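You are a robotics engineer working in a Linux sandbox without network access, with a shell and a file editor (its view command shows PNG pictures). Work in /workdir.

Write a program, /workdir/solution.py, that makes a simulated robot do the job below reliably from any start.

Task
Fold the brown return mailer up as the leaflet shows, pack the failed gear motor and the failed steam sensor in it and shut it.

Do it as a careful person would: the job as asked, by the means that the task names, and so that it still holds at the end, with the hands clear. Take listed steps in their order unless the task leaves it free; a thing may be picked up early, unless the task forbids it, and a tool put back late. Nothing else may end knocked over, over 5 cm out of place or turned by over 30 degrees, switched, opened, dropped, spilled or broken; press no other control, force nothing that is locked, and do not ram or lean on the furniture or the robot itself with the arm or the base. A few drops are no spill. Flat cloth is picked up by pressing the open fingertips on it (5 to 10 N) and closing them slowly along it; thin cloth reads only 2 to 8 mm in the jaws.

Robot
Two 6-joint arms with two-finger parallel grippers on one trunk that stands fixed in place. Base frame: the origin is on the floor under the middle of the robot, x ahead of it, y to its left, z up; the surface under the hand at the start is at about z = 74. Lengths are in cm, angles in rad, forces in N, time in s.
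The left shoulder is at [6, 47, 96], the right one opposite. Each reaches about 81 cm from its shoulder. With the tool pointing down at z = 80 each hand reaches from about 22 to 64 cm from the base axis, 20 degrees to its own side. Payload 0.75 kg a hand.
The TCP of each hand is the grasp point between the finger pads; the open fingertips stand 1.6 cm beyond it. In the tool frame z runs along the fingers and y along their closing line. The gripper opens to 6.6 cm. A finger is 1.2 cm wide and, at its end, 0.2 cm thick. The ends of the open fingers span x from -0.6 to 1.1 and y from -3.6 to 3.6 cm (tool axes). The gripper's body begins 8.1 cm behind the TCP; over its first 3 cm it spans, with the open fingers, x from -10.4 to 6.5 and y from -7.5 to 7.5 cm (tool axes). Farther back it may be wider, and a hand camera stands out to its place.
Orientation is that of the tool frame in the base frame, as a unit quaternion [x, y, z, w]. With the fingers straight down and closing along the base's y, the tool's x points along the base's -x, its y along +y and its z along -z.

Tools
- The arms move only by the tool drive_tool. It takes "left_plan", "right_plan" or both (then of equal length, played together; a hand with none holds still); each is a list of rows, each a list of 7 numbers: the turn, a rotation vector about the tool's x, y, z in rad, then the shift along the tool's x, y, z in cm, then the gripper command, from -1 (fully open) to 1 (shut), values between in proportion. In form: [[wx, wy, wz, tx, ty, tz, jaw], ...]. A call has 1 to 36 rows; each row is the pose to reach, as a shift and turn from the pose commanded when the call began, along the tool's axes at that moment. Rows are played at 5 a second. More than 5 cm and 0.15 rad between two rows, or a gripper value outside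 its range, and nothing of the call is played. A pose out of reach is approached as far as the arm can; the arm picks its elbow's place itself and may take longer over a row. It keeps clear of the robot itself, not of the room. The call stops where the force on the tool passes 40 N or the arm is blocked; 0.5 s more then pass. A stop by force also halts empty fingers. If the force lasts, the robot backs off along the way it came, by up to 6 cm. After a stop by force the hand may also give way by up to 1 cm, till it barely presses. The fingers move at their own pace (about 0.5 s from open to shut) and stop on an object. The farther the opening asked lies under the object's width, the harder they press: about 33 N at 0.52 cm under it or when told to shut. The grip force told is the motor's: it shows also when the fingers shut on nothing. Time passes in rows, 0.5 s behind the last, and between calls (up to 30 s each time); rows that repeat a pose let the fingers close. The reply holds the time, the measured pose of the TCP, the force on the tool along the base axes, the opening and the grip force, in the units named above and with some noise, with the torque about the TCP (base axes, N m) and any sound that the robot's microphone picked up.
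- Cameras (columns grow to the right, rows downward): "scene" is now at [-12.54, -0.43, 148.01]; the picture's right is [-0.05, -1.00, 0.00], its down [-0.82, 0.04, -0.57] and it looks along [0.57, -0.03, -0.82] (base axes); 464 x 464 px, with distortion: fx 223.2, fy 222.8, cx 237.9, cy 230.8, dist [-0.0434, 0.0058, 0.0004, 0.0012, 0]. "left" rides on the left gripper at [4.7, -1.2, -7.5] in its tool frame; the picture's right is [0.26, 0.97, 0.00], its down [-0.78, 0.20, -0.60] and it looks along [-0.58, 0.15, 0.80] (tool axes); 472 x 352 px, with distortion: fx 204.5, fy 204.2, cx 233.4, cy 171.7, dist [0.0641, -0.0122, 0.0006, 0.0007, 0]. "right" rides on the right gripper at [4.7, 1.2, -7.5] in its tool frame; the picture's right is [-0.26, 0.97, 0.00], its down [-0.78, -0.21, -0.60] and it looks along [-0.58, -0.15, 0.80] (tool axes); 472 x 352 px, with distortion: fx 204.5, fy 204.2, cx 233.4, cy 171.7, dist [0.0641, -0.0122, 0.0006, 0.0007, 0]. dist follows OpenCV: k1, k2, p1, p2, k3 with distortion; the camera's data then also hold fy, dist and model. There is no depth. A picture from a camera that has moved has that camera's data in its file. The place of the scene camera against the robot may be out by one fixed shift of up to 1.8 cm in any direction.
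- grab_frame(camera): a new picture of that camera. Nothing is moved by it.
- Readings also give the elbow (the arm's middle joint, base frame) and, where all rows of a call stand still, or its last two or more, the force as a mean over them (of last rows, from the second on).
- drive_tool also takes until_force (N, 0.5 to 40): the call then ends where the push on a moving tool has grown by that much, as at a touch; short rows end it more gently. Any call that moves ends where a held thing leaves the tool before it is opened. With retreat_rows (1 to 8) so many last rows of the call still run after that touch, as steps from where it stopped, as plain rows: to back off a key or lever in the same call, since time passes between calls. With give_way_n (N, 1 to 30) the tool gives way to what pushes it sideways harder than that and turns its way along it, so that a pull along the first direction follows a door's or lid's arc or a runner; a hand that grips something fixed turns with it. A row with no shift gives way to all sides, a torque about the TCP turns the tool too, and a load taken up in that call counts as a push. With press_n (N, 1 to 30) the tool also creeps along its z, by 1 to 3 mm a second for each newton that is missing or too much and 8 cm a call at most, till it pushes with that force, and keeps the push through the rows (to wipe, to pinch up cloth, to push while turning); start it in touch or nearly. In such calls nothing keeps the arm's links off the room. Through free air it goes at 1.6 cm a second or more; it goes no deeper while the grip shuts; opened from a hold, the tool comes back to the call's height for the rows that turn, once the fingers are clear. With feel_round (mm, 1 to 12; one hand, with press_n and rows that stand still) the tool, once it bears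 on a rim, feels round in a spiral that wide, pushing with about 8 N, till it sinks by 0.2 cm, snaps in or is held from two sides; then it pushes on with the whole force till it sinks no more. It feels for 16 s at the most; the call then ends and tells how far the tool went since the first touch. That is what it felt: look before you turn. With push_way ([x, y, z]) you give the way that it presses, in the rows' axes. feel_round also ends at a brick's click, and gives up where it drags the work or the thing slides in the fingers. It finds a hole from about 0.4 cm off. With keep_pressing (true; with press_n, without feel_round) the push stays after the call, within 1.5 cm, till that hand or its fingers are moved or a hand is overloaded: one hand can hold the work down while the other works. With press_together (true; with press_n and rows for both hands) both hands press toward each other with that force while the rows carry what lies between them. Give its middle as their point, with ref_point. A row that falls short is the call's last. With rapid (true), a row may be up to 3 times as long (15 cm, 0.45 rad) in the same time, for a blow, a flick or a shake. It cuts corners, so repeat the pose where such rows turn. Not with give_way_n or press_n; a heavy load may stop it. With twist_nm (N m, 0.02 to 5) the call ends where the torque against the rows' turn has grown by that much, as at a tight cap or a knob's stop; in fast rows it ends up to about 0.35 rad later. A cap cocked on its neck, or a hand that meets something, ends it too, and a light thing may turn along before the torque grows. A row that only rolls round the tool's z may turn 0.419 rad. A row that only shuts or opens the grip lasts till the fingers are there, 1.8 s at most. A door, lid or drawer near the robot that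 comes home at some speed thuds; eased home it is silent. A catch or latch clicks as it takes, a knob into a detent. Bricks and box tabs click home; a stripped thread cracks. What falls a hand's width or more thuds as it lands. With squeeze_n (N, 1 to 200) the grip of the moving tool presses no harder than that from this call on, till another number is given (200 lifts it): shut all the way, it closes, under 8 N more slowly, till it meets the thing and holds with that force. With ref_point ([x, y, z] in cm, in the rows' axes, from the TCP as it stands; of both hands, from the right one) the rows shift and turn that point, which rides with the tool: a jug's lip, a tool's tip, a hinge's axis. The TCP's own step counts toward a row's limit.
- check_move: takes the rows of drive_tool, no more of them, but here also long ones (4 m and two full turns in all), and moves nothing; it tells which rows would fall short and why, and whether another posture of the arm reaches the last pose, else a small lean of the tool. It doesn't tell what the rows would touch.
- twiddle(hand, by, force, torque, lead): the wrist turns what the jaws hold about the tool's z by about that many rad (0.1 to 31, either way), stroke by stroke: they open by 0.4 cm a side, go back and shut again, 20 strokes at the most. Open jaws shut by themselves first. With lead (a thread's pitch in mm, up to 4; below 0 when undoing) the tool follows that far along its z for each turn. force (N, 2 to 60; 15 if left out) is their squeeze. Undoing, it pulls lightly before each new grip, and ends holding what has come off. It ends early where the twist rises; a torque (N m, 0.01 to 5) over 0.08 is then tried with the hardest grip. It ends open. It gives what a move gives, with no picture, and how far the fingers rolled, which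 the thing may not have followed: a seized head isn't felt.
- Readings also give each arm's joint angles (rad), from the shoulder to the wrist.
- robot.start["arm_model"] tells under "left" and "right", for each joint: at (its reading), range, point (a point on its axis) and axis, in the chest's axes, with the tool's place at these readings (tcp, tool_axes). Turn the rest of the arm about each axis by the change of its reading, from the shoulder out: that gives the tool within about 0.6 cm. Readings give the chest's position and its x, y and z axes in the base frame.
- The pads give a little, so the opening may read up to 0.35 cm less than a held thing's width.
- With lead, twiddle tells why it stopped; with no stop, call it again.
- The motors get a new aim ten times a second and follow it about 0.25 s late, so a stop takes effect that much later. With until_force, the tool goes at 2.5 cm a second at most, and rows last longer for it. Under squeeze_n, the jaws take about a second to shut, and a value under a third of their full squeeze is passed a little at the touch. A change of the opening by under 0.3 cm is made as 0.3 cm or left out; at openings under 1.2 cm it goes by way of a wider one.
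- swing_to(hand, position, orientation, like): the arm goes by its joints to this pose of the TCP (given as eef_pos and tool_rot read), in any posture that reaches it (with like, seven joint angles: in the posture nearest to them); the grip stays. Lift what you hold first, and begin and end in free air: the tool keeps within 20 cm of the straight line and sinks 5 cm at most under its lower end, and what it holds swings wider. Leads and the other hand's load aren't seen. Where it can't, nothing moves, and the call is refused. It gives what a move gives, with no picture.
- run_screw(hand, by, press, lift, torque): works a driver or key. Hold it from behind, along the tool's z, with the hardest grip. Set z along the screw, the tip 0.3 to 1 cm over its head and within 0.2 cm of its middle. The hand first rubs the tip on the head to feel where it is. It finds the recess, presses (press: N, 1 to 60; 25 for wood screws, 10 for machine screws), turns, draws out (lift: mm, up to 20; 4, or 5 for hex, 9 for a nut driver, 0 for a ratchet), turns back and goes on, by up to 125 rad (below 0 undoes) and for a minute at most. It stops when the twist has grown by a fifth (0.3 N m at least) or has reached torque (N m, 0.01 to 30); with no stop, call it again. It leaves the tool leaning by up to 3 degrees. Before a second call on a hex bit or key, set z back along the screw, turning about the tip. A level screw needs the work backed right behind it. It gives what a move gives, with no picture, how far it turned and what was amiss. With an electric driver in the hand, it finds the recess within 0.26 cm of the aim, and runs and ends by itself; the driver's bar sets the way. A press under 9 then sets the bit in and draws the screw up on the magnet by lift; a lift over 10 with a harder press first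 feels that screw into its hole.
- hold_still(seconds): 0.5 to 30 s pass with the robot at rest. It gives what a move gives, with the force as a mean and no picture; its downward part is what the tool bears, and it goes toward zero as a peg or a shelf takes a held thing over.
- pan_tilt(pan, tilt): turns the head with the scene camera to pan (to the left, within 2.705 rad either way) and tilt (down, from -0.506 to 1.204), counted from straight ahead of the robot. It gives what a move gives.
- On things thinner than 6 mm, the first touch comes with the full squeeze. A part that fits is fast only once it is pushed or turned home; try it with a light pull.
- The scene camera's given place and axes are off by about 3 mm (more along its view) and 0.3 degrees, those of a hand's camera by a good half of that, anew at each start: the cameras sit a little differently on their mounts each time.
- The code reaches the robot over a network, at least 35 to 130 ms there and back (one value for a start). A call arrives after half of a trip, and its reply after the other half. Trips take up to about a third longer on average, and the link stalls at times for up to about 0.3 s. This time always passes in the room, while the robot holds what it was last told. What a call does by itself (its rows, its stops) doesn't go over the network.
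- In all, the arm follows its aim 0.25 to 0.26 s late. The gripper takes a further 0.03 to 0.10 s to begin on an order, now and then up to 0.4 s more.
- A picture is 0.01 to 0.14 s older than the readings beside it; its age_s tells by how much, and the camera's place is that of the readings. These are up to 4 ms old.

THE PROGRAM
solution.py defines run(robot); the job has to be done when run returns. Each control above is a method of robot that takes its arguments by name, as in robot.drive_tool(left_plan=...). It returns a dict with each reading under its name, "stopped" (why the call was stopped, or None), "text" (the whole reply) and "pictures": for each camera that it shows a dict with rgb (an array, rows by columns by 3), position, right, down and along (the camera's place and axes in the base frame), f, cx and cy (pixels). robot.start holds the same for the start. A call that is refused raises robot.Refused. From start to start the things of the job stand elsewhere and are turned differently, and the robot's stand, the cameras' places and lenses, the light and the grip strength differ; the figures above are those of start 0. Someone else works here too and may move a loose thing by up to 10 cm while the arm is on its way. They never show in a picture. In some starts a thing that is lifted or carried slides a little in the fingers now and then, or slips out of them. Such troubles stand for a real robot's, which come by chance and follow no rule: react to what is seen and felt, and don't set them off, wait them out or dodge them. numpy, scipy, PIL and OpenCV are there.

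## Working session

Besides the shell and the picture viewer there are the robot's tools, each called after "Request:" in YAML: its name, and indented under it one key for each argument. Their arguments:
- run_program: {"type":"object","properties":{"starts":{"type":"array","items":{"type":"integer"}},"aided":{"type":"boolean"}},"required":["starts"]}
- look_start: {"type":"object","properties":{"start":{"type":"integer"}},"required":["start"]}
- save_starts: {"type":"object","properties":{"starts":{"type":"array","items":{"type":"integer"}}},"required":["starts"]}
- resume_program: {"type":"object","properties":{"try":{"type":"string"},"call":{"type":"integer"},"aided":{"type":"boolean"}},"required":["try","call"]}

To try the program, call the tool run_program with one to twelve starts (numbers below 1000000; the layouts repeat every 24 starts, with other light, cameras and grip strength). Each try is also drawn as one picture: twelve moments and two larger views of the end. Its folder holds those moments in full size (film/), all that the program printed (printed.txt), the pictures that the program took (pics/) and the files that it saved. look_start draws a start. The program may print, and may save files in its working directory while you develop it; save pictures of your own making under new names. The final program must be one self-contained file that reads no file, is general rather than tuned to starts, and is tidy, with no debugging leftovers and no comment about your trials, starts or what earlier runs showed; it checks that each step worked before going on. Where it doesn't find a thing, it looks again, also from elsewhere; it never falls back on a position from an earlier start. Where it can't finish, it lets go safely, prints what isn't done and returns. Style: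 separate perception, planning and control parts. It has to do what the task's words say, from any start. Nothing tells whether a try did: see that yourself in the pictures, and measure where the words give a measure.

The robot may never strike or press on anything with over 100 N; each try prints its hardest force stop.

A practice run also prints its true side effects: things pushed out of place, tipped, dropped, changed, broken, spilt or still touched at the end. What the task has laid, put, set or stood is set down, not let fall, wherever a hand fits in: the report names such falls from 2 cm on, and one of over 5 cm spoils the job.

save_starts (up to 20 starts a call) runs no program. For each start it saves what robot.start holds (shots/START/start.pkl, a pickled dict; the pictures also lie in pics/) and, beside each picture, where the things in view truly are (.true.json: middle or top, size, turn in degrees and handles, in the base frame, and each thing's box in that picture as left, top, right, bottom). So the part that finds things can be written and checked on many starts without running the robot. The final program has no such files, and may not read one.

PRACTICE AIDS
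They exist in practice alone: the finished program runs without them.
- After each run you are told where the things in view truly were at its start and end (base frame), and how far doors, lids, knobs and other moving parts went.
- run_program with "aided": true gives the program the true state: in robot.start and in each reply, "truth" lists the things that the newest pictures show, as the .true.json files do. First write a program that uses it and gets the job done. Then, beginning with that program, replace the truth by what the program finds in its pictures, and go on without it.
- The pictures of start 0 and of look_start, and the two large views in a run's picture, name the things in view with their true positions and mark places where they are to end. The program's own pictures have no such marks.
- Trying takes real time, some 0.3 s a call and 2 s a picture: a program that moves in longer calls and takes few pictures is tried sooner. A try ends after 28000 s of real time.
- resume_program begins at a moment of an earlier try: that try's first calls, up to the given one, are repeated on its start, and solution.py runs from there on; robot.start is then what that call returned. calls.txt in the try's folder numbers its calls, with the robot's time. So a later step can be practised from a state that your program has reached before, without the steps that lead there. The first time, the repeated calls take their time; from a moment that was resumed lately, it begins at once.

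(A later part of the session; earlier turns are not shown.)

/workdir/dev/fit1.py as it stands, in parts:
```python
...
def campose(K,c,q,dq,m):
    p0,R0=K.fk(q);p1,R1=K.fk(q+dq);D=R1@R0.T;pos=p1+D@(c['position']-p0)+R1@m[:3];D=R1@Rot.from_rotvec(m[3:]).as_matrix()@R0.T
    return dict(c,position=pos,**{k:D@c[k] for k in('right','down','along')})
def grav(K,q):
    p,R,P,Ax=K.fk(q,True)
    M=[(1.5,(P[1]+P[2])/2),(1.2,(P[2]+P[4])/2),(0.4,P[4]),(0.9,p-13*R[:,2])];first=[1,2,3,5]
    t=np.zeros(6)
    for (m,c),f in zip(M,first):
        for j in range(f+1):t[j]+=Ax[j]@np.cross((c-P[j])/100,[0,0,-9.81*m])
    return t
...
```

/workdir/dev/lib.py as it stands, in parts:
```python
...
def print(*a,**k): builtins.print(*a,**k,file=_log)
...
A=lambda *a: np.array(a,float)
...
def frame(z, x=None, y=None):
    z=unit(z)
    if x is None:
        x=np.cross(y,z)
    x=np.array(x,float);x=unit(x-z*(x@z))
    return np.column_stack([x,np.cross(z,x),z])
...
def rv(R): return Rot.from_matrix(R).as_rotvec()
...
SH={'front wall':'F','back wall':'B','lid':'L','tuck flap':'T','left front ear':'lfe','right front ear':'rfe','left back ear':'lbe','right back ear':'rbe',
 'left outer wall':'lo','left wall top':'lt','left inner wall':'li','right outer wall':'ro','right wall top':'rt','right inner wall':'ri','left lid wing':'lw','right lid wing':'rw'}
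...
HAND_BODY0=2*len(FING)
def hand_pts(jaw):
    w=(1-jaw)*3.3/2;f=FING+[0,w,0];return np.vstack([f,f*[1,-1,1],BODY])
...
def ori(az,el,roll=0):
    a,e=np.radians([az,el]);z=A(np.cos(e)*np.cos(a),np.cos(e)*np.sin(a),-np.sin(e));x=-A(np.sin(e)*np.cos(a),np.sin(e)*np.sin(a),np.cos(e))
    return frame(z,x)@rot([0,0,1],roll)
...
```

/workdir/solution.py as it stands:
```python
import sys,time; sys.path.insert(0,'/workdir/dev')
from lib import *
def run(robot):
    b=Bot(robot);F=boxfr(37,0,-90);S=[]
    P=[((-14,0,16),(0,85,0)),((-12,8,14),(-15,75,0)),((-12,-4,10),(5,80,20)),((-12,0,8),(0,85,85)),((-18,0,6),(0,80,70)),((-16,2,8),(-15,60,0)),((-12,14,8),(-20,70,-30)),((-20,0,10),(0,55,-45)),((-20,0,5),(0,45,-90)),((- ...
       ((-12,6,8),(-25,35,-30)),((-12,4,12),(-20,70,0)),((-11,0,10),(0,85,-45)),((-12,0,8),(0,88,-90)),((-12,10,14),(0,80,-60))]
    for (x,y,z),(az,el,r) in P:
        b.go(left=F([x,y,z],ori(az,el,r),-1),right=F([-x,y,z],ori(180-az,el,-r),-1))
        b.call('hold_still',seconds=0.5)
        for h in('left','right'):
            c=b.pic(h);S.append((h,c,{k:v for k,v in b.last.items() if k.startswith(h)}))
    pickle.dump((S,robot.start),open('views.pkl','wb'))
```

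```bash
cd /workdir/dev; cat > fit2.py <<'E'
from fit1 import *
from scipy.optimize import least_squares
ALL=pickle.load(open('/workdir/tmp/all.pkl','rb'))
def mat(c): return np.column_stack([c['right'],c['down'],c['along']])
def res(x,V,model):
    o=[]
    for h,c,q,ct,H,K in V:
        t=grav(K,q);dq=x[:6].copy()
        if 'sag' in model: dq+=x[12:18]*t
        if 'play' in model: dq+=x[18:24]*np.tanh(t/0.03)
        if 'gain' in model: dq+=x[24:30]*(q-V[0][2])
        e=campose(K,c,q,dq,x[6:12]);d=np.r_[e['position']-ct['position'],rv(mat(e)@mat(ct).T)]
        C=np.linalg.inv(H+1e-3*np.eye(6))*0.3+np.diag(A(.02,.02,.02,.0005,.0005,.0005)**2)
        o.append(np.linalg.solve(np.linalg.cholesky(C),d))
    return np.r_[np.concatenate(o),x/np.r_[[0.03]*6,[0.17]*3,[0.003]*3,[0.01]*6,[0.01]*6,[0.02]*6]]
for st in(23,1,2):
  for k in(0,1):
    V=[ALL[st,i] for i in range(k,32,2)]
    for model in('','sag','play','gain'):
        r=least_squares(res,np.zeros(30),args=(V,model),x_scale=0.01);x=r.x
        print(st,'LR'[k],model.ljust(5),round(2*r.cost),np.degrees(x[:6]),x[6:9],np.degrees(x[12:18]+x[18:24]+x[24:30]))
print([grav(v[5],v[2]) for v in V[:8]])
E
python fit2.py
```

```text
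23 L       282 [-0.49 -0.26  0.02  1.84  0.11 -1.76] [ 0.02  0.05 -0.08] [0. 0. 0. 0. 0. 0.]
23 L sag   263 [-0.48 -0.53  0.11  1.83  0.13 -1.73] [ 0.02  0.06 -0.05] [ 0.    0.02 -0.02  0.03  0.27 -0.01]
23 L play  268 [-0.47 -0.23 -0.01  1.93  0.13 -1.71] [ 0.03  0.06 -0.08] [ 0.   -0.03 -0.    0.13  0.05 -0.28]
23 L gain  244 [-0.46 -0.29  0.01  1.77  0.15 -1.73] [ 0.02  0.05 -0.08] [0.08 0.14 0.06 0.1  0.17 0.04]
23 R       471 [ 1.12  0.14 -0.24 -1.98 -0.79 -1.09] [-0.36  0.11  0.08] [0. 0. 0. 0. 0. 0.]
23 R sag   420 [ 1.15 -0.07 -0.37 -2.01 -0.86 -1.02] [-0.36  0.08  0.1 ] [ 0.    0.01  0.05  0.15  0.21 -0.  ]
23 R play  434 [ 1.14  0.12 -0.25 -1.81 -0.75 -1.02] [-0.35  0.11  0.09] [-0.    0.01 -0.03  0.26  0.08 -0.05]
23 R gain  403 [ 1.2   0.14 -0.1  -2.1  -1.   -1.01] [-0.35  0.09  0.04] [ 0.02 -0.27 -0.27  0.14 -0.19  0.03]
1 L       210 [-0.7  -0.71  0.7   3.23 -1.63 -0.77] [ 0.   -0.07 -0.26] [0. 0. 0. 0. 0. 0.]
1 L sag   184 [-0.71 -0.98  0.76  3.28 -1.7  -0.79] [-0.01 -0.06 -0.23] [ 0.    0.02  0.01  0.24 -0.05 -0.  ]
1 L play  206 [-0.71 -0.65  0.64  3.4  -1.62 -0.76] [ 0.   -0.07 -0.25] [-0.   -0.07  0.07  0.19  0.01 -0.02]
1 L gain  172 [-0.69 -0.85  0.83  3.22 -1.69 -0.76] [-0.01 -0.05 -0.21] [ 0.11  0.12 -0.07  0.01  0.02 -0.  ]
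1 R       1570 [ 2.19  0.47 -0.5  -6.13 -0.12 -0.72] [-0.1   0.19  0.15] [0. 0. 0. 0. 0. 0.]
1 R sag   1224 [ 2.3   0.28 -0.72 -6.23  0.05 -0.5 ] [-0.07  0.11  0.25] [0.   0.   0.04 0.64 1.45 0.04]
1 R play  1345 [ 2.27  0.39 -0.51 -5.98 -0.07 -0.58] [-0.08  0.14  0.19] [-0.    0.04 -0.06  0.3   0.21  1.89]
1 R gain  1382 [ 2.27  0.57 -0.29 -6.25 -0.42 -0.61] [-0.07  0.15  0.07] [-0.25 -0.83 -0.55  0.01 -0.19 -0.14]
2 L       308 [ 0.1  -0.3   0.16  1.01 -0.7   2.62] [0.05 0.12 0.01] [0. 0. 0. 0. 0. 0.]
2 L sag   266 [ 0.1  -0.39  0.08  1.08 -0.78  2.61] [0.04 0.14 0.03] [ 0.    0.    0.04  0.47 -0.13 -0.  ]
2 L play  274 [ 0.09 -0.29  0.15  1.53 -0.68  2.64] [0.04 0.13 0.02] [-0.   -0.03  0.02  0.59  0.01 -0.09]
2 L gain  250 [ 0.12 -0.47  0.32  1.01 -0.79  2.65] [0.03 0.15 0.07] [ 0.21  0.04 -0.11 -0.03 -0.07  0.04]
2 R       575 [-0.01 -0.01  0.36  1.49 -1.8  -1.11] [-0.18  0.19  0.09] [0. 0. 0. 0. 0. 0.]
2 R sag   457 [-0.   -0.45  0.41  1.56 -1.89 -1.08] [-0.2   0.15  0.18] [ 0.    0.02  0.04  0.85  0.12 -0.01]
2 R play  500 [ 0.   -0.05  0.31  1.93 -1.76 -1.04] [-0.18  0.18  0.12] [ 0.   -0.01  0.03  0.56  0.08 -0.3 ]
2 R gain  479 [ 0.03 -0.23  0.64  1.47 -1.97 -1.07] [-0.19  0.15  0.16] [ 0.12 -0.1  -0.26 -0.03 -0.08 -0.02]
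[array([ 0.  , 10.38,  5.26, -0.03,  0.03,  0.  ]), array([ 0.  , 12.3 ,  5.39, -0.14,  0.04,  0.  ]), array([ 0.  ,  9.93,  4.7 , -0.05,  0.08, -0.  ]), array([ 0.  , 11.14,  4.78, -0.03,  0.03, -0.  ]), array([ 0.  ,  9.85,  4.23, -0.06,  0.05, -0.  ]), array([ 0.  , 10.28,  4.3 , -0.23, -0.07,  0.  ]), array([ 0.  , 13.87,  5.37, -0.2 ,  0.01,  0.  ]), array([ 0.  ,  8.37,  4.  , -0.22, -0.1 ,  0.  ])]
```

```bash
cd /workdir/dev; cat > ctl.py <<'E'
from dataclasses import dataclass, replace

import numpy as np
from scipy.spatial.transform import Rotation

LEFT, RIGHT = "left", "right"
SIDE = {LEFT: -1, RIGHT: 1}
OTHER = {LEFT: RIGHT, RIGHT: LEFT}
FULL_OPENING = 6.6
TIP_AHEAD = 1.6
UP = np.array([0.0, 0.0, 1.0])


class Trouble(Exception):
    """A step cannot be carried out."""


def vec(*values):
    return np.array(values, float)


def unit(v):
    return np.asarray(v, float) / np.linalg.norm(v)


def turn(axis, degrees):
    return Rotation.from_rotvec(unit(axis) * np.radians(degrees)).as_matrix()


def rotvec(matrix):
    return Rotation.from_matrix(matrix).as_rotvec()


def from_rotvec(v):
    angle = np.linalg.norm(v)
    if angle < 1e-12:
        return np.eye(3)
    x, y, z = v / angle
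    k = np.array([[0, -z, y], [z, 0, -x], [-y, x, 0]])
    return np.eye(3) + np.sin(angle) * k + (1 - np.cos(angle)) * k @ k


@dataclass
class Goal:
    """A pose of the TCP in the base frame, and the opening of the jaws."""
    p: np.ndarray
    R: np.ndarray
    opening: float

    def shifted(self, by):
        return replace(self, p=self.p + by)


class Kinematics:
    """The six moving joints of one arm."""
    JOINTS = [0, 1, 3, 4, 5, 6]

    def __init__(self, model, chest):
        self.home = np.array(model["at"])[self.JOINTS]
        self.range = np.array(model["range"])[self.JOINTS]
        self.points = np.array(model["point"])[self.JOINTS] + chest
        self.axes = np.array([unit(model["axis"][j]) for j in self.JOINTS])
        self.tcp = np.array(model["tcp"]) + chest
        self.tool = Rotation.from_matrix(np.array(model["tool_axes"]).T).as_matrix()

    def chain(self, q):
        """The pose of the TCP and its Jacobian."""
        R, t, points, axes = np.eye(3), np.zeros(3), [], []
        for point, axis, angle in zip(self.points, self.axes, q - self.home):
            points.append(R @ point + t)
            axes.append(R @ axis)
            R = R @ from_rotvec(axis * angle)
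            t = points[-1] - R @ point
        p = R @ self.tcp + t
        return p, R @ self.tool, np.vstack([np.cross(axes, p - points).T, np.transpose(axes)])

    def solve(self, p, R, q):
        """Joint angles near q for a pose, and by how much they miss it."""
        weight = vec(1, 1, 1, 20, 20, 20)
        for _ in range(60):
            p0, R0, J = self.chain(q)
            miss = weight * np.r_[p - p0, rotvec(R @ R0.T)]
            if np.linalg.norm(miss) < 0.01:
                break
            J = weight[:, None] * J
            step = np.linalg.solve(J.T @ J + 0.5 * np.eye(6), J.T @ miss)
            q = np.clip(q + step * min(1, 0.3 / np.abs(step).max()), *self.range.T)
        return q, np.linalg.norm(miss)

    def displacement(self, q, change):
        """The rigid motion (turn, shift) of the tool when the joints change."""
        (p0, R0, _), (p1, R1, _) = self.chain(q), self.chain(q + change)
        D = R1 @ R0.T
        return D, p1 - D @ p0


class Arm:
    """One arm: its readings, its calibration, and what it was last told."""
    FRICTION_LAG = vec(1.5, 11, 7.5, 2, 4, 1) * 1e-3

    def __init__(self, name, start):
        self.name = name
        self.kin = Kinematics(start["arm_model"][name], np.round(start["chest position"], 1))
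        self.offset = np.zeros(6)
        self.mount = np.zeros(6)
        self.read(start)
        self.opening = self.width
        self.lag = np.zeros(6)
        self.rebase()

    def read(self, reply):
        self.q = np.array(reply[self.name + "_joint angles"])[Kinematics.JOINTS]
        self.read_p = np.array(reply[self.name + "_eef_pos"])
        self.read_R = Rotation.from_quat(reply[self.name + "_tool_rot"]).as_matrix()
        self.width = reply[self.name + "_gripper_width"]
        self.force = np.array(reply[self.name + "_force"])

    def pose(self):
        """Where the tool truly is."""
        D, t = self.kin.displacement(self.q, self.offset)
        return Goal(D @ self.read_p + t, D @ self.read_R, self.opening)

    def rebase(self):
        """Take the present pose as the commanded one; any load on the tool stays."""
        D, t = self.kin.displacement(self.q, self.lag)
        self.command = (D @ self.read_p + t, D @ self.read_R)
        self.goal = self.pose()
        self.goal_q = self.q + self.offset

    def command_for(self, goal):
        """The pose to command so that the tool truly comes to rest at the goal."""
        q, miss = self.kin.solve(goal.p, goal.R, self.goal_q)
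        if miss > 0.5:
            raise Trouble(f"the {self.name} hand cannot reach {goal.p.round(1)}")
        self.lag = np.clip(self.lag + 3 * (q - self.goal_q), -self.FRICTION_LAG, self.FRICTION_LAG)
        self.goal, self.goal_q = goal, q
        D, t = self.kin.displacement(q, self.lag - self.offset)
        return D @ goal.p + t, D @ goal.R


def jaw_command(opening):
    return float(np.clip(1 - 2 * opening / FULL_OPENING, -1, 1))


def between(a, b, share):
    return Goal(a.p + (b.p - a.p) * share, a.R @ from_rotvec(rotvec(a.R.T @ b.R) * share), b.opening)


class Hands:
    """Moves the two tools through true poses."""

    def __init__(self, robot):
        self.robot = robot
        self.arms = {name: Arm(name, robot.start) for name in SIDE}

    def __getitem__(self, name):
        return self.arms[name]

    def call(self, tool, **arguments):
        reply = getattr(self.robot, tool)(**arguments)
        for arm in self.arms.values():
            if arm.name + "_eef_pos" in reply:
                arm.read(reply)
            if reply.get("stopped") or any(key.startswith(arm.name + " hand out of reach") for key in reply):
                arm.lag = np.zeros(6)
                arm.rebase()
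        return reply

    def move(self, paths, step=3.0, **options):
        """Plays lists of goals, one list a hand. Returns why it was stopped, or None."""
        paths = {name: [path] if isinstance(path, Goal) else path for name, path in paths.items()}
        rows = {name: [] for name in paths}
        for i in range(max(map(len, paths.values()))):
            legs = {name: (self[name].goal, path[min(i, len(path) - 1)]) for name, path in paths.items()}
            count = int(max(max(np.linalg.norm(b.p - a.p) / step, np.linalg.norm(rotvec(a.R.T @ b.R)) / 0.12)
                            for a, b in legs.values())) + 1
            for name, (a, b) in legs.items():
                rows[name] += [(*self[name].command_for(between(a, b, k / count)), b.opening)
                               for k in range(1, count + 1)]
        for first in range(0, len(rows[name]), 36):
            plans = {}
            for name in paths:
                arm, part = self[name], rows[name][first:first + 36]
                p0, R0 = arm.command
                plans[name + "_plan"] = [[*map(float, rotvec(R0.T @ R)), *map(float, R0.T @ (p - p0)),
                                          jaw_command(opening)] for p, R, opening in part]
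                arm.command, arm.opening = part[-1][:2], part[-1][2]
            stopped = self.call("drive_tool", **plans, **options)["stopped"]
            if stopped:
                return stopped
        return None

    def reach(self, paths, step=3.0, within=0.12, tries=3, **options):
        """Like move, but corrects until the tools are measured to be at the last goals."""
        paths = {name: [path] if isinstance(path, Goal) else path for name, path in paths.items()}
        for _ in range(1 + tries):
            for name in paths:
                self[name].rebase()
            stopped = self.move(paths, step, **options)
            paths = {name: path[-1:] for name, path in paths.items() if self.miss(name, path[-1]) > within}
            if stopped or not paths:
                break
        return stopped

    def miss(self, name, goal):
        pose = self[name].pose()
        return max(np.linalg.norm(pose.p - goal.p), 4 * np.linalg.norm(rotvec(pose.R.T @ goal.R)))

    def press(self, name, way, newtons, rows=8, shift=(0, 0, 0), opening=None, **options):
        """Pushes along a direction with a force while shifting; both in the base frame."""
        arm = self[name]
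        R, q = arm.pose().R, arm.q
        arm.opening = arm.opening if opening is None else opening
        plan = [[0, 0, 0, *map(float, R.T @ np.asarray(shift, float) * k / rows), jaw_command(arm.opening)]
                for k in range(1, rows + 1)]
        reply = self.call("drive_tool", **{name + "_plan": plan}, push_way=list(map(float, R.T @ unit(way))),
                          press_n=newtons, **options)
        arm.lag = np.clip(arm.lag + 3 * (arm.q - q), -arm.FRICTION_LAG, arm.FRICTION_LAG)
        arm.rebase()
        return reply["stopped"]

    def wait(self, seconds):
        self.call("hold_still", seconds=seconds)


def attitude(aim, pitch, roll):
    """The left tool's axes: aim from +X towards +Y, pitch below level, roll about the fingers."""
    return turn(UP, aim) @ turn([0, 1, 0], 90 + pitch) @ turn(UP, roll)


class Stance:
    """Poses of one hand in the frame of the box. With side -1, X is mirrored.

    The attitude is always given as seen by the hand: aim 0 points across to the other arm's side,
    aim 90 points from the front of the box to its back.
    """

    def __init__(self, hand, origin, axes, side=None):
        self.hand, self.origin, self.axes = hand, origin, axes
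        self.mirror = vec(SIDE[hand] if side is None else side, 1, 1)

    def way(self, *v):
        return self.axes @ (self.mirror * v)

    def orientation(self, aim, pitch, roll):
        if self.hand == RIGHT:
            aim, roll = 180 - aim, -roll
        return self.axes @ attitude(aim, pitch, roll)

    def tip_offset(self, R, opening, finger):
        """From the TCP to the fingertip that lies farthest along `finger` (None: between the tips)."""
        sign = 0 if finger is None else np.sign(R[:, 1] @ self.way(*finger))
        return R @ vec(0, sign * opening / 2, TIP_AHEAD)

    def __call__(self, tip, pose, opening=0.0, finger=None):
        R = self.orientation(*pose)
        return Goal(self.origin + self.way(*tip) - self.tip_offset(R, opening, finger), R, opening)

    def tip(self, arm, finger=None):
        pose = arm.pose()
        return self.mirror * (self.axes.T @ (pose.p + self.tip_offset(pose.R, arm.width, finger) - self.origin))
E
cat > hx.py <<'E'
"""dev harness"""
import sys,os,pickle,glob,copy,builtins,traceback
from ctl import *
import lib
from lib import SH,hand_pts,HAND_BODY0
np.set_printoptions(precision=2,suppress=True,linewidth=200)
_log=open('log.txt','a',buffering=1) if 'runs' in os.getcwd() else None
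def print(*a,**k): builtins.print(*a,**k,file=_log)
DRY=False;DN=-UP;L,R_=LEFT,RIGHT;LO=(0,0,-1)
CAL={23:([-0.49,-0.26,0.02,1.84,0.11,-1.76],[1.12,0.14,-0.24,-1.98,-0.79,-1.09]),1:([-0.7,-0.71,0.7,3.23,-1.63,-0.77],[2.19,0.47,-0.5,-6.13,-0.12,-0.72]),2:([0.1,-0.3,0.16,1.01,-0.7,2.62],[-0.01,-0.01,0.36,1.49,-1.8,-1.11])}
def key(r): return (round(r['time'],2),tuple(r['left_eef_pos']),tuple(r['right_eef_pos']))
class Dev(Hands):
    def __init__(s,robot,start=23):
        s.robot=robot;s.last=robot.start;s.snaps={};s.th={};s.n=0;s.depth=0;s.shots=[];s.mem={}
        f=f'/workdir/tmp/snaps/{start}_{robot.start["time"]:.2f}.pkl';s.start=start
        if robot.start['time']>0:
            s.arms,s.n,s.th,s.mem=pickle.load(open(f,'rb'))[key(robot.start)]
        else:
            super().__init__(robot)
            if start in CAL:
                for h,o in zip((LEFT,RIGHT),CAL[start]): s[h].offset=np.radians(o);s[h].rebase()
        s.note(robot.start)
    def snap(s):
        if DRY or s.depth: return
        f=f'/workdir/tmp/snaps/{s.start}_{s.last["time"]:.2f}.pkl';d=pickle.load(open(f,'rb')) if os.path.exists(f) else {}
        d[key(s.last)]=(s.arms,s.n,s.th,s.mem);pickle.dump(d,open(f,'wb'))
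    def note(s,r):
        s.fresh={}
        for t in r.get('truth') or []: s.fresh[t['name']]=s.th[t['name']]=t
    def call(s,tool,**k):
        r=super().call(tool,**k);s.n+=1;s.note(r)
        if 'left_eef_pos' in r:s.last=r
        ex=[l for l in r['text'].split('\n') if l and not l.startswith(('time','left_','right_','chest','head pan','left joints','right joints','taken','stops so far'))]
        if ex:print('  !!',s.n,ex)
        return r
    def _wrap(name):
        def f(s,*a,**k):
            s.snap();s.depth+=1
            try:r=getattr(Hands,name)(s,*a,**k)
            finally:s.depth-=1
            s.snap();return r
        return f
    move,reach,press,wait=map(_wrap,('move','reach','press','wait'))
    def pic(s,*cs):
        for c in cs or ('scene',):
            r=s.call('grab_frame',camera=c);s.snap()
    def box(s):
        m=s.th['brown return mailer'];return vec(*m['centre'][:2],74),turn(UP,m['yaw'])
    def st(s,h,side=None): return Stance(h,*s.box(),side)
    def ang(s,k):
        n='brown return mailer '+{v:a for a,v in SH.items()}[k]
        return s.th[n]['now'] if n in s.th else np.nan
    def show(s,tag='',hands=(),keys=None,finger=None):
        m=s.th['brown return mailer'];o=f"[{s.n}] {tag} {m['centre']} {m['yaw']} t{m['tilt']} "
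        o+=' '.join(f"{v}={s.th['brown return mailer '+k]['now']:.0f}"+('' if 'brown return mailer '+k in s.fresh else '?') for k,v in SH.items() if 'brown return mailer '+k in s.th and (v in keys.split() if keys else abs(s.th['brown return mailer '+k]['now'])>1))
        for h in ([hands] if isinstance(hands,str) else hands):
            S=s.st(h);o+=f" | {h[0]} tip{S.tip(s[h],finger)} F{(S.mirror*(S.axes.T@s[h].force)).round(0)} w{s[h].width}"
        print(o)
E
mkdir -p /workdir/tmp/snaps
cat > dry.py <<'E'
"""dry.py START [TIME]: kinematic dry run of solution.py (from a snapshot if TIME is given)"""
import sys;sys.path.insert(0,'/workdir/dev')
import os;os.chdir('/workdir/tmp')
from hx import *
import hx,ctl,json,runpy
from scipy.spatial.transform import Rotation as Rot
class Fake:
    class Refused(Exception):pass
    def __init__(s,n,t=None):
        s.start=pickle.load(open(f'/workdir/shots/{n}/start.pkl','rb'));th={}
        for f in glob.glob(f'/workdir/shots/{n}/pics/*.true.json'):
            for x in json.load(open(f))['things']: th[x['name']]=x
        s.K={h:Kinematics(s.start['arm_model'][h],vec(0,0,96)) for h in SIDE}
        if t:
            d=pickle.load(open(f'/workdir/tmp/snaps/{n}_{t:.2f}.pkl','rb'));k=list(d)[-1];arms,_,th,_=d[k];s.start['time']=k[0]
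            for h,a in arms.items():
                s.start[h+'_eef_pos']=list(a.read_p);s.start[h+'_tool_rot']=list(Rot.from_matrix(a.read_R).as_quat());s.start[h+'_joint angles']=list(np.insert(a.q,2,0));s.start[h+'_gripper_width']=a.width
        for k in SH: th.setdefault('brown return mailer '+k,{'name':'brown return mailer '+k,'now':0.})
        s.start['truth']=list(th.values());s.r=dict(s.start);s.r['text']='';s.n=0;s.now={};s.k={}
        s.c={h:(np.array(s.r[h+'_eef_pos']),Rot.from_quat(s.r[h+'_tool_rot']).as_matrix()) for h in s.K}
    def check(s,h,p,R,jaw,q):
        a=s.dev[h];D,t=a.kin.displacement(q,a.offset);P=(p+hand_pts(jaw)@R.T)@D.T+t;s.now[h]=P;m=[]
        if ((P[:,0]<17.8)&(P[:,2]<84)).any():m.append('platform')
        if P[HAND_BODY0:,2].min()<74.3:m.append('table')
        if OTHER[h] in s.now:
            d=np.linalg.norm(P[:,None]-s.now[OTHER[h]][None],axis=2).min()
            if d<1.5:m.append(f'hands{d:.0f}')
        if abs(q[4])<0.15:m.append('wrist singular')
        k=(s.dev.n,tuple(m))
        if m and k!=s.k.get(h):builtins.print('   CHECK call',s.dev.n+1,h,m,p,q)
        s.k[h]=k
    def drive_tool(s,**k):
        H=[h for h in s.K if h+'_plan' in k];N=len(k[H[0]+'_plan']);c0=dict(s.c);pr={h:np.zeros(7) for h in H}
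        for i in range(N):
            for h in H:
                p0,R0=c0[h];q=np.array(s.r[h+'_joint angles'])[Kinematics.JOINTS];r=np.array(k[h+'_plan'][i]);p=p0+R0@r[3:6];R=R0@from_rotvec(r[:3]);q,e=s.K[h].solve(p,R,q)
                if np.linalg.norm(r[3:6]-pr[h][3:6])>5 or np.linalg.norm(rotvec(from_rotvec(pr[h][:3]).T@from_rotvec(r[:3])))>0.15:print('ROW TOO LONG',h)
                pr[h]=r;s.check(h,p,R,r[6],q);s.c[h]=(p,R);s.r[h+'_joint angles']=list(np.insert(q,2,0));s.r[h+'_gripper_width']=round((1-r[6])*3.3,2)
        for h in H:
            p,R=s.c[h];q=np.array(s.r[h+'_joint angles'])[Kinematics.JOINTS]
            if 'press_n' in k: s.dev[h].lag*=0
            else:
                D,t=s.K[h].displacement(q,-s.dev[h].lag);p=D@p+t;R=D@R;s.r[h+'_joint angles']=list(np.insert(q-s.dev[h].lag,2,0))
            s.r[h+'_eef_pos']=list(p);s.r[h+'_tool_rot']=list(Rot.from_matrix(R).as_quat())
        s.r['time']+=0.5+0.2*N
        return dict(s.r)
    def __getattr__(s,n): return lambda **k: dict(s.r,pictures=s.start['pictures'])
hx.DRY=True
f=Fake(int(sys.argv[1]),float(sys.argv[2]) if len(sys.argv)>2 else None)
_i=Dev.__init__
def init(s,*a,**k): _i(s,*a,**k);f.dev=s
Dev.__init__=init
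runpy.run_path('/workdir/solution.py')['run'](f);print('time',f.r['time'])
E
python - <<'E'
import sys;sys.path.insert(0,'/workdir/dev')
from hx import *
print(np.abs(attitude(20,50,30)-lib.ori(20,50,30)).max())
import pickle
print([ (k,v) for k,v in pickle.load(open('/workdir/shots/5/start.pkl','rb')).items() if k not in('pictures','arm_model','text')])
E
```

```text
1.1102230246251565e-16
[('stopped', None), ('time', 0.0), ('left_eef_pos', [38.08, 17.02, 98.94]), ('left_tool_rot', [0.002, 1.0, 0.006, -0.006]), ('left_force', [-0.1, 0.9, 0.1]), ('left_wrist_torque', [-0.01, 0.01, 0.01]), ('left_gripper_width', 6.61), ('left_grip_force', 0.1), ('left_joint angles', [0.752, 0.297, 0.0, 1.408, 0.0, 1.454, 0.747]), ('left_elbow', [16.61, 37.1, 122.87]), ('right_eef_pos', [38.49, -15.85, 98.11]), ('right_tool_rot', [-0.002, 1.0, -0.006, -0.006]), ('right_force', [-0.2, -0.4, 0.6]), ('right_wrist_torque', [-0.01, -0.02, -0.01]), ('right_gripper_width', 6.61), ('right_grip_force', 0.1), ('right_joint angles', [0.764, 0.342, 0.0, 1.37, 0.0, 1.447, 0.761]), ('right_elbow', [17.32, -36.21, 122.31]), ('chest position', [0.01, -0.02, 96.02]), ('chest axes', [[1.0, -0.0004, 0.0], [0.0004, 1.0, 0.0], [0.0, 0.0, 1.0]]), ('head pan, tilt', [0.15, 0.867])]
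```

```bash
cd /workdir/dev; python - <<'E'
s=open('ctl.py').read()
a=s.index('    def press(self');b=s.index('    def wait(self')
s=s[:a]+'''    def press(self, name, way, newtons, rows=8, shift=(0, 0, 0), path=None, **options):
        """Pushes along a direction with a force, and meanwhile shifts or moves as a path does from its start."""
        arm = self[name]
        here, q = arm.pose(), arm.q
        path = path or [here.shifted(np.asarray(shift) * k / rows) for k in range(rows + 1)]
        plan = [[*map(float, rotvec(here.R.T @ goal.R @ path[0].R.T @ here.R)),
                 *map(float, here.R.T @ (goal.p - path[0].p)), jaw_command(goal.opening)] for goal in path[1:]]
        arm.opening = path[-1].opening
        reply = self.call("drive_tool", **{name + "_plan": plan}, push_way=list(map(float, here.R.T @ unit(way))),
                          press_n=newtons, **options)
        arm.lag = np.clip(arm.lag + 3 * (arm.q - q), -arm.FRICTION_LAG, arm.FRICTION_LAG)
        arm.rebase()
        return reply["stopped"]

'''+s[b:]
s=s.replace('''def attitude(aim, pitch, roll):
    """The left tool's axes: aim from +X towards +Y, pitch below level, roll about the fingers."""
    return turn(UP, aim) @ turn([0, 1, 0], 90 + pitch) @ turn(UP, roll)''','''def attitude(aim, pitch, roll, bank):
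    """Tool axes: aim from +X towards +Y, pitch below level, roll about the fingers, bank about the aim."""
    return turn(UP, aim) @ turn([1, 0, 0], bank) @ turn([0, 1, 0], 90 + pitch) @ turn(UP, roll)''')
s=s.replace('''    def orientation(self, aim, pitch, roll):
        if self.hand == RIGHT:
            aim, roll = 180 - aim, -roll
        return self.axes @ attitude(aim, pitch, roll)''','''    def orientation(self, aim, pitch, roll=0, bank=0):
        if self.hand == RIGHT:
            aim, roll, bank = 180 - aim, -roll, -bank
        return self.axes @ attitude(aim, pitch, roll, bank)''')
open('ctl.py','w').write(s)
E
cat > /workdir/solution.py <<'E'
import sys; sys.path.insert(0,'/workdir/dev')
from hx import *
def run(robot):
    b=Dev(robot,23);h=LEFT;S=b.st(h);IN=(0,1,0);OUT=(0,-1,0)
    def G(bank,z=0.3,w=6.6,cmd=None,y=-4.5):
        g=S((4,y,z),(0,88,0,bank),w,IN);return replace(g,opening=w if cmd is None else cmd)
    b.reach({h:[G(2,8),G(2,1.0)]});b.show('above',h,finger=IN);b.pic(h)
    b.press(h,DN,6,rows=8,keep_pressing=True);b.show('touch',h,finger=IN);b.show('touch',h,finger=OUT)
    b.press(h,DN,15,rows=8,keep_pressing=True);b.show('press',h,finger=IN);b.show('press',h,finger=OUT)
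    b.press(h,DN,15,path=[G(2)]+[G(2,cmd=0)]*6,squeeze_n=6,keep_pressing=True);b.show('squeeze',h,finger=IN);b.show('',h,finger=OUT);b.pic(h)
    for a in (2,-3,-8,-13):
        b.press(h,DN,15,path=[G(a-5*k/3,cmd=0) for k in range(4)],keep_pressing=True);b.show('tilt',h,finger=IN);b.show('',h,finger=OUT)
    b.pic(h)
E
python dry.py 23 | tail -22
```

```text
[1] above [35.1, -1.9, 74.1] -82.0 t0  | l tip[ 4.  -4.5  1. ] F[-0.  0. -1.] w6.6
[3] touch [35.1, -1.9, 74.1] -82.0 t0  | l tip[ 4.41 -4.66  0.25] F[-0.  0. -1.] w6.6
[3] touch [35.1, -1.9, 74.1] -82.0 t0  | l tip[  4.42 -11.26   0.04] F[-0.  0. -1.] w6.6
[4] press [35.1, -1.9, 74.1] -82.0 t0  | l tip[ 4.41 -4.66  0.25] F[-0.  0. -1.] w6.6
[4] press [35.1, -1.9, 74.1] -82.0 t0  | l tip[  4.42 -11.26   0.04] F[-0.  0. -1.] w6.6
[5] squeeze [35.1, -1.9, 74.1] -82.0 t0  | l tip[ 4.41 -7.96  0.15] F[-0.  0. -1.] w0.0
[5]  [35.1, -1.9, 74.1] -82.0 t0  | l tip[ 4.41 -7.96  0.15] F[-0.  0. -1.] w0.0
[7] tilt [35.1, -1.9, 74.1] -82.0 t0  | l tip[ 4.35 -7.97  0.48] F[-0.  0. -1.] w0.0
[7]  [35.1, -1.9, 74.1] -82.0 t0  | l tip[ 4.35 -7.97  0.48] F[-0.  0. -1.] w0.0
[8] tilt [35.1, -1.9, 74.1] -82.0 t0  | l tip[ 4.3  -7.94  0.82] F[-0.  0. -1.] w0.0
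[8]  [35.1, -1.9, 74.1] -82.0 t0  | l tip[ 4.3  -7.94  0.82] F[-0.  0. -1.] w0.0
[9] tilt [35.1, -1.9, 74.1] -82.0 t0  | l tip[ 4.25 -7.89  1.15] F[-0.  0. -1.] w0.0
[9]  [35.1, -1.9, 74.1] -82.0 t0  | l tip[ 4.25 -7.89  1.15] F[-0.  0. -1.] w0.0
[10] tilt [35.1, -1.9, 74.1] -82.0 t0  | l tip[ 4.2  -7.8   1.48] F[-0.  0. -1.] w0.0
[10]  [35.1, -1.9, 74.1] -82.0 t0  | l tip[ 4.2  -7.8   1.48] F[-0.  0. -1.] w0.0
time 13.799999999999997
```

Request:
run_program:
  starts: [23]
  aided: true

```text
start 23: the program ran to its end; ended at 22 s after 14 calls; force stops 0; side effects: wr box is still touched; wr box front is still touched; picture: runs/029_start23/film.png
truly, at the start (base frame, cm): brown return mailer middle [35.1, -1.9, 74.1], turned -82.0 degrees; failed gear motor middle [39.5, 29.3, 74.9], turned -104.0 degrees; brown return mailer inside top [35.5, -1.9, 74.3], turned -82.0 degrees; failed steam sensor middle [30.6, -28.9, 74.9], turned -89.0 degrees; brown return mailer right inner wall middle [37.6, -19.4, 74.1], turned to -0.0 degrees (shut 90.0, open 0.0); brown return mailer right wall top middle [37.2, -16.2, 74.1], turned to -0.0 degrees (shut 90.0, open 0.0); brown return mailer right outer wall middle [36.7, -13.0, 74.1], turned to -0.0 degrees (shut 90.0, open 0.0); brown return mailer right front ear middle [29.0, -13.0, 74.1], turned to -0.0 degrees (shut 90.0, open 0.0); brown return mailer right back ear middle [44.1, -10.8, 74.1], turned to 0.0 degrees (shut 90.0, open 0.0); brown return mailer left inner wall middle [32.6, 15.5, 74.1], turned to -0.0 degrees (shut 90.0, open 0.0); brown return mailer left wall top middle [33.0, 12.4, 74.1], turned to -0.0 degrees (shut 90.0, open 0.0); brown return mailer left outer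 wall middle [33.5, 9.2, 74.1], turned to -0.0 degrees (shut 90.0, open 0.0); brown return mailer left front ear middle [26.1, 7.0, 74.1], turned to -0.0 degrees (shut 90.0, open 0.0); brown return mailer left back ear middle [41.2, 9.2, 74.1], turned to 0.0 degrees (shut 90.0, open 0.0); brown return mailer right lid wing middle [51.7, -8.9, 74.1], turned to 0.0 degrees (shut 90.0, open 0.0); brown return mailer front wall middle [27.4, -3.0, 74.1], turned to 0.0 degrees (shut 90.0, open 0.0)
truly, at the end (base frame, cm): brown return mailer middle [35.1, -2.0, 74.1], turned -82.0 degrees; failed gear motor middle [39.5, 29.3, 74.9], turned -104.0 degrees; brown return mailer inside top [35.5, -1.9, 74.3], turned -82.0 degrees; failed steam sensor middle [30.6, -28.9, 74.9], turned -89.0 degrees; brown return mailer front wall middle [27.6, -3.1, 75.2], turned to 21.5 degrees (shut 90.0, open 0.0); brown return mailer left front ear middle [26.3, 6.9, 75.2], turned to 0.0 degrees (shut 90.0, open 0.0); brown return mailer left outer wall middle [33.5, 9.1, 74.2], turned to 0.1 degrees (shut 90.0, open 0.0); brown return mailer left wall top middle [33.0, 12.3, 74.2], turned to -0.0 degrees (shut 90.0, open 0.0); brown return mailer right front ear middle [29.2, -13.1, 75.2], turned to 0.0 degrees (shut 90.0, open 0.0); brown return mailer back wall middle [42.9, -0.9, 74.2], turned to -0.0 degrees (shut 90.0, open 0.0); brown return mailer left inner wall middle [32.6, 15.5, 74.2], turned to -0.0 degrees (shut 90.0, open 0.0); brown return mailer left back ear middle [41.2, 9.1, 74.1], turned to 0.0 degrees (shut 90.0, open 0.0); brown return mailer right outer wall middle [36.8, -13.1, 74.2], turned to 0.0 degrees (shut 90.0, open 0.0); brown return mailer right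 wall top middle [37.2, -16.3, 74.2], turned to -0.0 degrees (shut 90.0, open 0.0); brown return mailer right back ear middle [44.2, -10.9, 74.2], turned to -0.0 degrees (shut 90.0, open 0.0); brown return mailer right inner wall middle [37.7, -19.4, 74.2], turned to -0.0 degrees (shut 90.0, open 0.0)
truly, parts that move: brown return mailer right inner wall turns from 90 (shut) to 0 (open) degrees: -0 at the start, -0 to -0 on the way, -0 at the end; brown return mailer right wall top turns from 90 (shut) to 0 (open) degrees: -0 at the start, -0 to -0 on the way, -0 at the end; brown return mailer right outer wall turns from 90 (shut) to 0 (open) degrees: -0 at the start, -0 to -0 on the way, 0 at the end; brown return mailer right front ear turns from 90 (shut) to 0 (open) degrees: -0 at the start, -0 to -0 on the way, 0 at the end; brown return mailer right back ear turns from 90 (shut) to 0 (open) degrees: 0 at the start, 0 to 0 on the way, -0 at the end; brown return mailer left inner wall turns from 90 (shut) to 0 (open) degrees: -0 at the start, -0 to -0 on the way, -0 at the end; brown return mailer left wall top turns from 90 (shut) to 0 (open) degrees: -0 at the start, -0 to -0 on the way, -0 at the end; brown return mailer left outer wall turns from 90 (shut) to 0 (open) degrees: -0 at the start, -0 to 0.1 on the way, 0.1 at the end
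```

```bash
cd /workdir; cat > dev/lg <<'E'
#!/bin/bash
d=$(ls -d /workdir/runs/* | tail -1); echo $d; cat $d/log.txt
E
chmod +x dev/lg; dev/lg
```

```text
/workdir/runs/029_start23
[4] above [35.1, -1.9, 74.1] -82.0 t0  | l tip[ 3.92 -4.49  0.97] F[-7.  1. -5.] w6.59
[6] touch [35.1, -1.9, 74.1] -82.0 t0  | l tip[ 3.57 -4.41  0.38] F[ 7. -2. 13.] w6.59
[6] touch [35.1, -1.9, 74.1] -82.0 t0  | l tip[  3.53 -10.99   0.1 ] F[ 7. -2. 13.] w6.59
[7] press [35.1, -1.9, 74.1] -82.0 t0  | l tip[ 3.55 -4.4   0.38] F[11. -4. 17.] w6.59
[7] press [35.1, -1.9, 74.1] -82.0 t0  | l tip[  3.53 -10.98   0.1 ] F[11. -4. 17.] w6.59
[8] squeeze [35.1, -2.0, 74.1] -82.0 t0  | l tip[ 3.58 -4.48  0.38] F[ 6. -1. 13.] w6.18
[8]  [35.1, -2.0, 74.1] -82.0 t0  | l tip[  3.49 -10.65   0.11] F[ 6. -1. 13.] w6.18
[10] tilt [35.1, -2.0, 74.1] -82.0 t0 F=5 | l tip[ 3.57 -4.44  0.4 ] F[15. -4. 19.] w6.18
[10]  [35.1, -2.0, 74.1] -82.0 t0 F=5 | l tip[  3.48 -10.61   0.62] F[15. -4. 19.] w6.18
[11] tilt [35.1, -2.0, 74.1] -82.0 t0 F=10 | l tip[ 3.54 -4.46  0.39] F[15. -5. 17.] w6.14
[11]  [35.1, -2.0, 74.1] -82.0 t0 F=10 | l tip[  3.45 -10.55   1.13] F[15. -5. 17.] w6.14
[12] tilt [35.1, -2.0, 74.1] -82.0 t0 F=16 | l tip[ 3.53 -4.43  0.43] F[14. -4. 16.] w6.14
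[12]  [35.1, -2.0, 74.1] -82.0 t0 F=16 | l tip[  3.45 -10.44   1.71] F[14. -4. 16.] w6.14
[13] tilt [35.1, -2.0, 74.1] -82.0 t0 F=21 | l tip[ 3.51 -4.45  0.43] F[13. -5. 16.] w6.1
[13]  [35.1, -2.0, 74.1] -82.0 t0 F=21 | l tip[  3.41 -10.27   2.25] F[13. -5. 16.] w6.1
```

```bash
cd /workdir/dev; cat > /workdir/solution.py <<'E'
import sys; sys.path.insert(0,'/workdir/dev')
from hx import *
def run(robot):
    b=Dev(robot,23);h=LEFT;S=b.st(h);IN=(0,1,0);OUT=(0,-1,0)
    def G(bank,z=0.3,w=6.6,cmd=None,y=-4.5):
        g=S((4.5,y,z),(0,72,0,bank),w,IN);return replace(g,opening=w if cmd is None else cmd)
    def sh(t): b.show(t,h,finger=IN)
    b.reach({h:[G(2,8),G(2,1.0)]});sh('above')
    b.press(h,DN,15,rows=8,keep_pressing=True);sh('press')
    b.press(h,DN,15,path=[G(2)]+[G(2,cmd=0)]*5,squeeze_n=6,keep_pressing=True);sh('squeeze')
    for a in (2,-23):
        b.press(h,DN,15,path=[G(a-25*k/10,w=6.15,cmd=0) for k in range(11)],keep_pressing=True);sh('tilt')
    b.wait(2);sh('held');b.pic('scene')
    b.reach({h:[G(-48,z=0.6),G(-48,z=3),G(0,z=5),G(0,1.0,y=-4.2)]});S=b.st(h);sh('again')
    b.press(h,DN,20,rows=8,keep_pressing=True);sh('press')
    b.press(h,DN,20,path=[G(0)]+[G(0,cmd=0)]*8,squeeze_n=10,keep_pressing=True);sh('squeeze')
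    for a in (0,-10,-20,-30):
        w=b[h].width
        b.press(h,DN,20,path=[G(a-10*k/5,w=w,cmd=0) for k in range(6)],keep_pressing=True);sh('tilt')
    b.pic(h)
E
python dry.py 23 | grep -v '^\['
```

```text
time 25.900000000000002
```

Request:
run_program:
  starts: [23]
  aided: true

```text
start 23: the program ran to its end; ended at 44 s after 21 calls; force stops 0; side effects: wr box front is still touched; picture: runs/030_start23/film.png
truly, at the start (base frame, cm): brown return mailer middle [35.1, -1.9, 74.1], turned -82.0 degrees; failed gear motor middle [39.5, 29.3, 74.9], turned -104.0 degrees; brown return mailer inside top [35.5, -1.9, 74.3], turned -82.0 degrees; failed steam sensor middle [30.6, -28.9, 74.9], turned -89.0 degrees; brown return mailer right inner wall middle [37.6, -19.4, 74.1], turned to -0.0 degrees (shut 90.0, open 0.0); brown return mailer right wall top middle [37.2, -16.2, 74.1], turned to -0.0 degrees (shut 90.0, open 0.0); brown return mailer right outer wall middle [36.7, -13.0, 74.1], turned to -0.0 degrees (shut 90.0, open 0.0); brown return mailer right front ear middle [29.0, -13.0, 74.1], turned to -0.0 degrees (shut 90.0, open 0.0); brown return mailer right back ear middle [44.1, -10.8, 74.1], turned to 0.0 degrees (shut 90.0, open 0.0); brown return mailer left inner wall middle [32.6, 15.5, 74.1], turned to -0.0 degrees (shut 90.0, open 0.0); brown return mailer left wall top middle [33.0, 12.4, 74.1], turned to -0.0 degrees (shut 90.0, open 0.0); brown return mailer left outer wall middle [33.5, 9.2, 74.1], turned to -0.0 degrees (shut 90.0, open 0.0); brown return mailer left front ear middle [26.1, 7.0, 74.1], turned to -0.0 degrees (shut 90.0, open 0.0); brown return mailer left back ear middle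 [41.2, 9.2, 74.1], turned to 0.0 degrees (shut 90.0, open 0.0); brown return mailer right lid wing middle [51.7, -8.9, 74.1], turned to 0.0 degrees (shut 90.0, open 0.0); brown return mailer front wall middle [27.4, -3.0, 74.1], turned to 0.0 degrees (shut 90.0, open 0.0)
truly, at the end (base frame, cm): brown return mailer middle [36.0, -0.6, 74.2], turned -82.0 degrees; failed gear motor middle [39.5, 29.3, 74.9], turned -104.0 degrees; brown return mailer inside top [36.4, -0.5, 74.3], turned -82.0 degrees; failed steam sensor middle [30.6, -28.9, 74.9], turned -89.0 degrees; brown return mailer front wall middle [28.3, -1.7, 74.1], turned to 0.1 degrees (shut 90.0, open 0.0); brown return mailer left front ear middle [27.0, 8.4, 74.2], turned to 0.4 degrees (shut 90.0, open 0.0); brown return mailer left outer wall middle [34.5, 10.6, 74.2], turned to 0.1 degrees (shut 90.0, open 0.0); brown return mailer left wall top middle [34.0, 13.8, 74.2], turned to -0.0 degrees (shut 90.0, open 0.0); brown return mailer back wall middle [43.8, 0.5, 74.2], turned to -0.1 degrees (shut 90.0, open 0.0); brown return mailer right front ear middle [29.9, -11.7, 74.2], turned to 0.6 degrees (shut 90.0, open 0.0); brown return mailer left back ear middle [42.2, 10.5, 74.2], turned to 0.1 degrees (shut 90.0, open 0.0); brown return mailer left inner wall middle [33.6, 16.9, 74.2], turned to -0.0 degrees (shut 90.0, open 0.0); brown return mailer right outer wall middle [37.6, -11.7, 74.2], turned to 0.0 degrees (shut 90.0, open 0.0); brown return mailer right back ear middle [45.0, -9.5, 74.2], turned to 0.2 degrees (shut 90.0, open 0.0); brown return mailer right wall top middle [38.0, -14.9, 74.2], turned to 0.2 degrees (shut 90.0, open 0.0); brown return mailer lid middle [51.3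, 1.6, 74.2], turned to 0.0 degrees (shut 90.0, open 0.0)
truly, parts that move: brown return mailer right inner wall turns from 90 (shut) to 0 (open) degrees: -0 at the start, -0 to 0.1 on the way, 0 at the end; brown return mailer right wall top turns from 90 (shut) to 0 (open) degrees: -0 at the start, -0 to 0.2 on the way, 0.2 at the end; brown return mailer right outer wall turns from 90 (shut) to 0 (open) degrees: -0 at the start, -0 to 0.6 on the way, 0 at the end; brown return mailer right front ear turns from 90 (shut) to 0 (open) degrees: -0 at the start, -0 to 0.6 on the way, 0.6 at the end; brown return mailer right back ear turns from 90 (shut) to 0 (open) degrees: 0 at the start, 0 to 0.2 on the way, 0.2 at the end; brown return mailer left inner wall turns from 90 (shut) to 0 (open) degrees: -0 at the start, -0 to -0 on the way, -0 at the end; brown return mailer left wall top turns from 90 (shut) to 0 (open) degrees: -0 at the start, -0 to -0 on the way, -0 at the end; brown return mailer left outer wall turns from 90 (shut) to 0 (open) degrees: -0 at the start, -0 to 0.1 on the way, 0.1 at the end
```

```bash
/workdir/dev/lg
```

```text
/workdir/runs/030_start23
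[4] above [35.1, -1.9, 74.1] -82.0 t0  | l tip[ 4.51 -4.56  0.88] F[-4.  1. -6.] w6.59
[5] press [35.1, -1.9, 74.1] -82.0 t0  | l tip[ 4.05 -4.43  0.61] F[10. -2. 15.] w6.59
[6] squeeze [35.2, -1.9, 74.2] -81.0 t0  | l tip[ 4.02 -5.22  0.62] F[ 5. -1. 11.] w5.44
[7] tilt [35.1, -2.0, 74.2] -81.0 t0  | l tip[ 3.97 -5.18  0.71] F[5. 1. 8.] w3.18
[8] tilt [35.0, -2.0, 74.1] -81.0 t0  | l tip[ 3.58 -6.42  0.66] F[ 8. -3. 16.] w0.0
[9] held [35.0, -2.0, 74.1] -81.0 t0  | l tip[ 3.56 -6.42  0.66] F[10. -3. 18.] w0.0
[14] again [36.1, -0.3, 74.2] -82.0 t0  | l tip[ 3.1  -5.49  0.67] F[-2.  2. -4.] w6.59
[15] press [36.1, -0.4, 74.2] -82.0 t0  | l tip[ 2.75 -5.33  0.6 ] F[16. -5. 22.] w6.47
[16] squeeze [36.2, -0.5, 74.2] -82.0 t0  | l tip[ 2.81 -5.43  0.63] F[ 8. -1. 15.] w5.22
[17] tilt [36.1, -0.5, 74.2] -82.0 t0  | l tip[ 2.72 -5.34  0.65] F[10.  1. 20.] w3.29
[18] tilt [36.1, -0.6, 74.2] -82.0 t0  | l tip[ 2.71 -5.62  0.78] F[4. 3. 9.] w0.48
[19] tilt [36.0, -0.6, 74.2] -82.0 t0  | l tip[ 2.67 -5.58  0.64] F[11.  4. 22.] w0.0
[20] tilt [36.0, -0.6, 74.2] -82.0 t0  | l tip[ 2.66 -5.53  0.66] F[11.  3. 22.] w0.0
```

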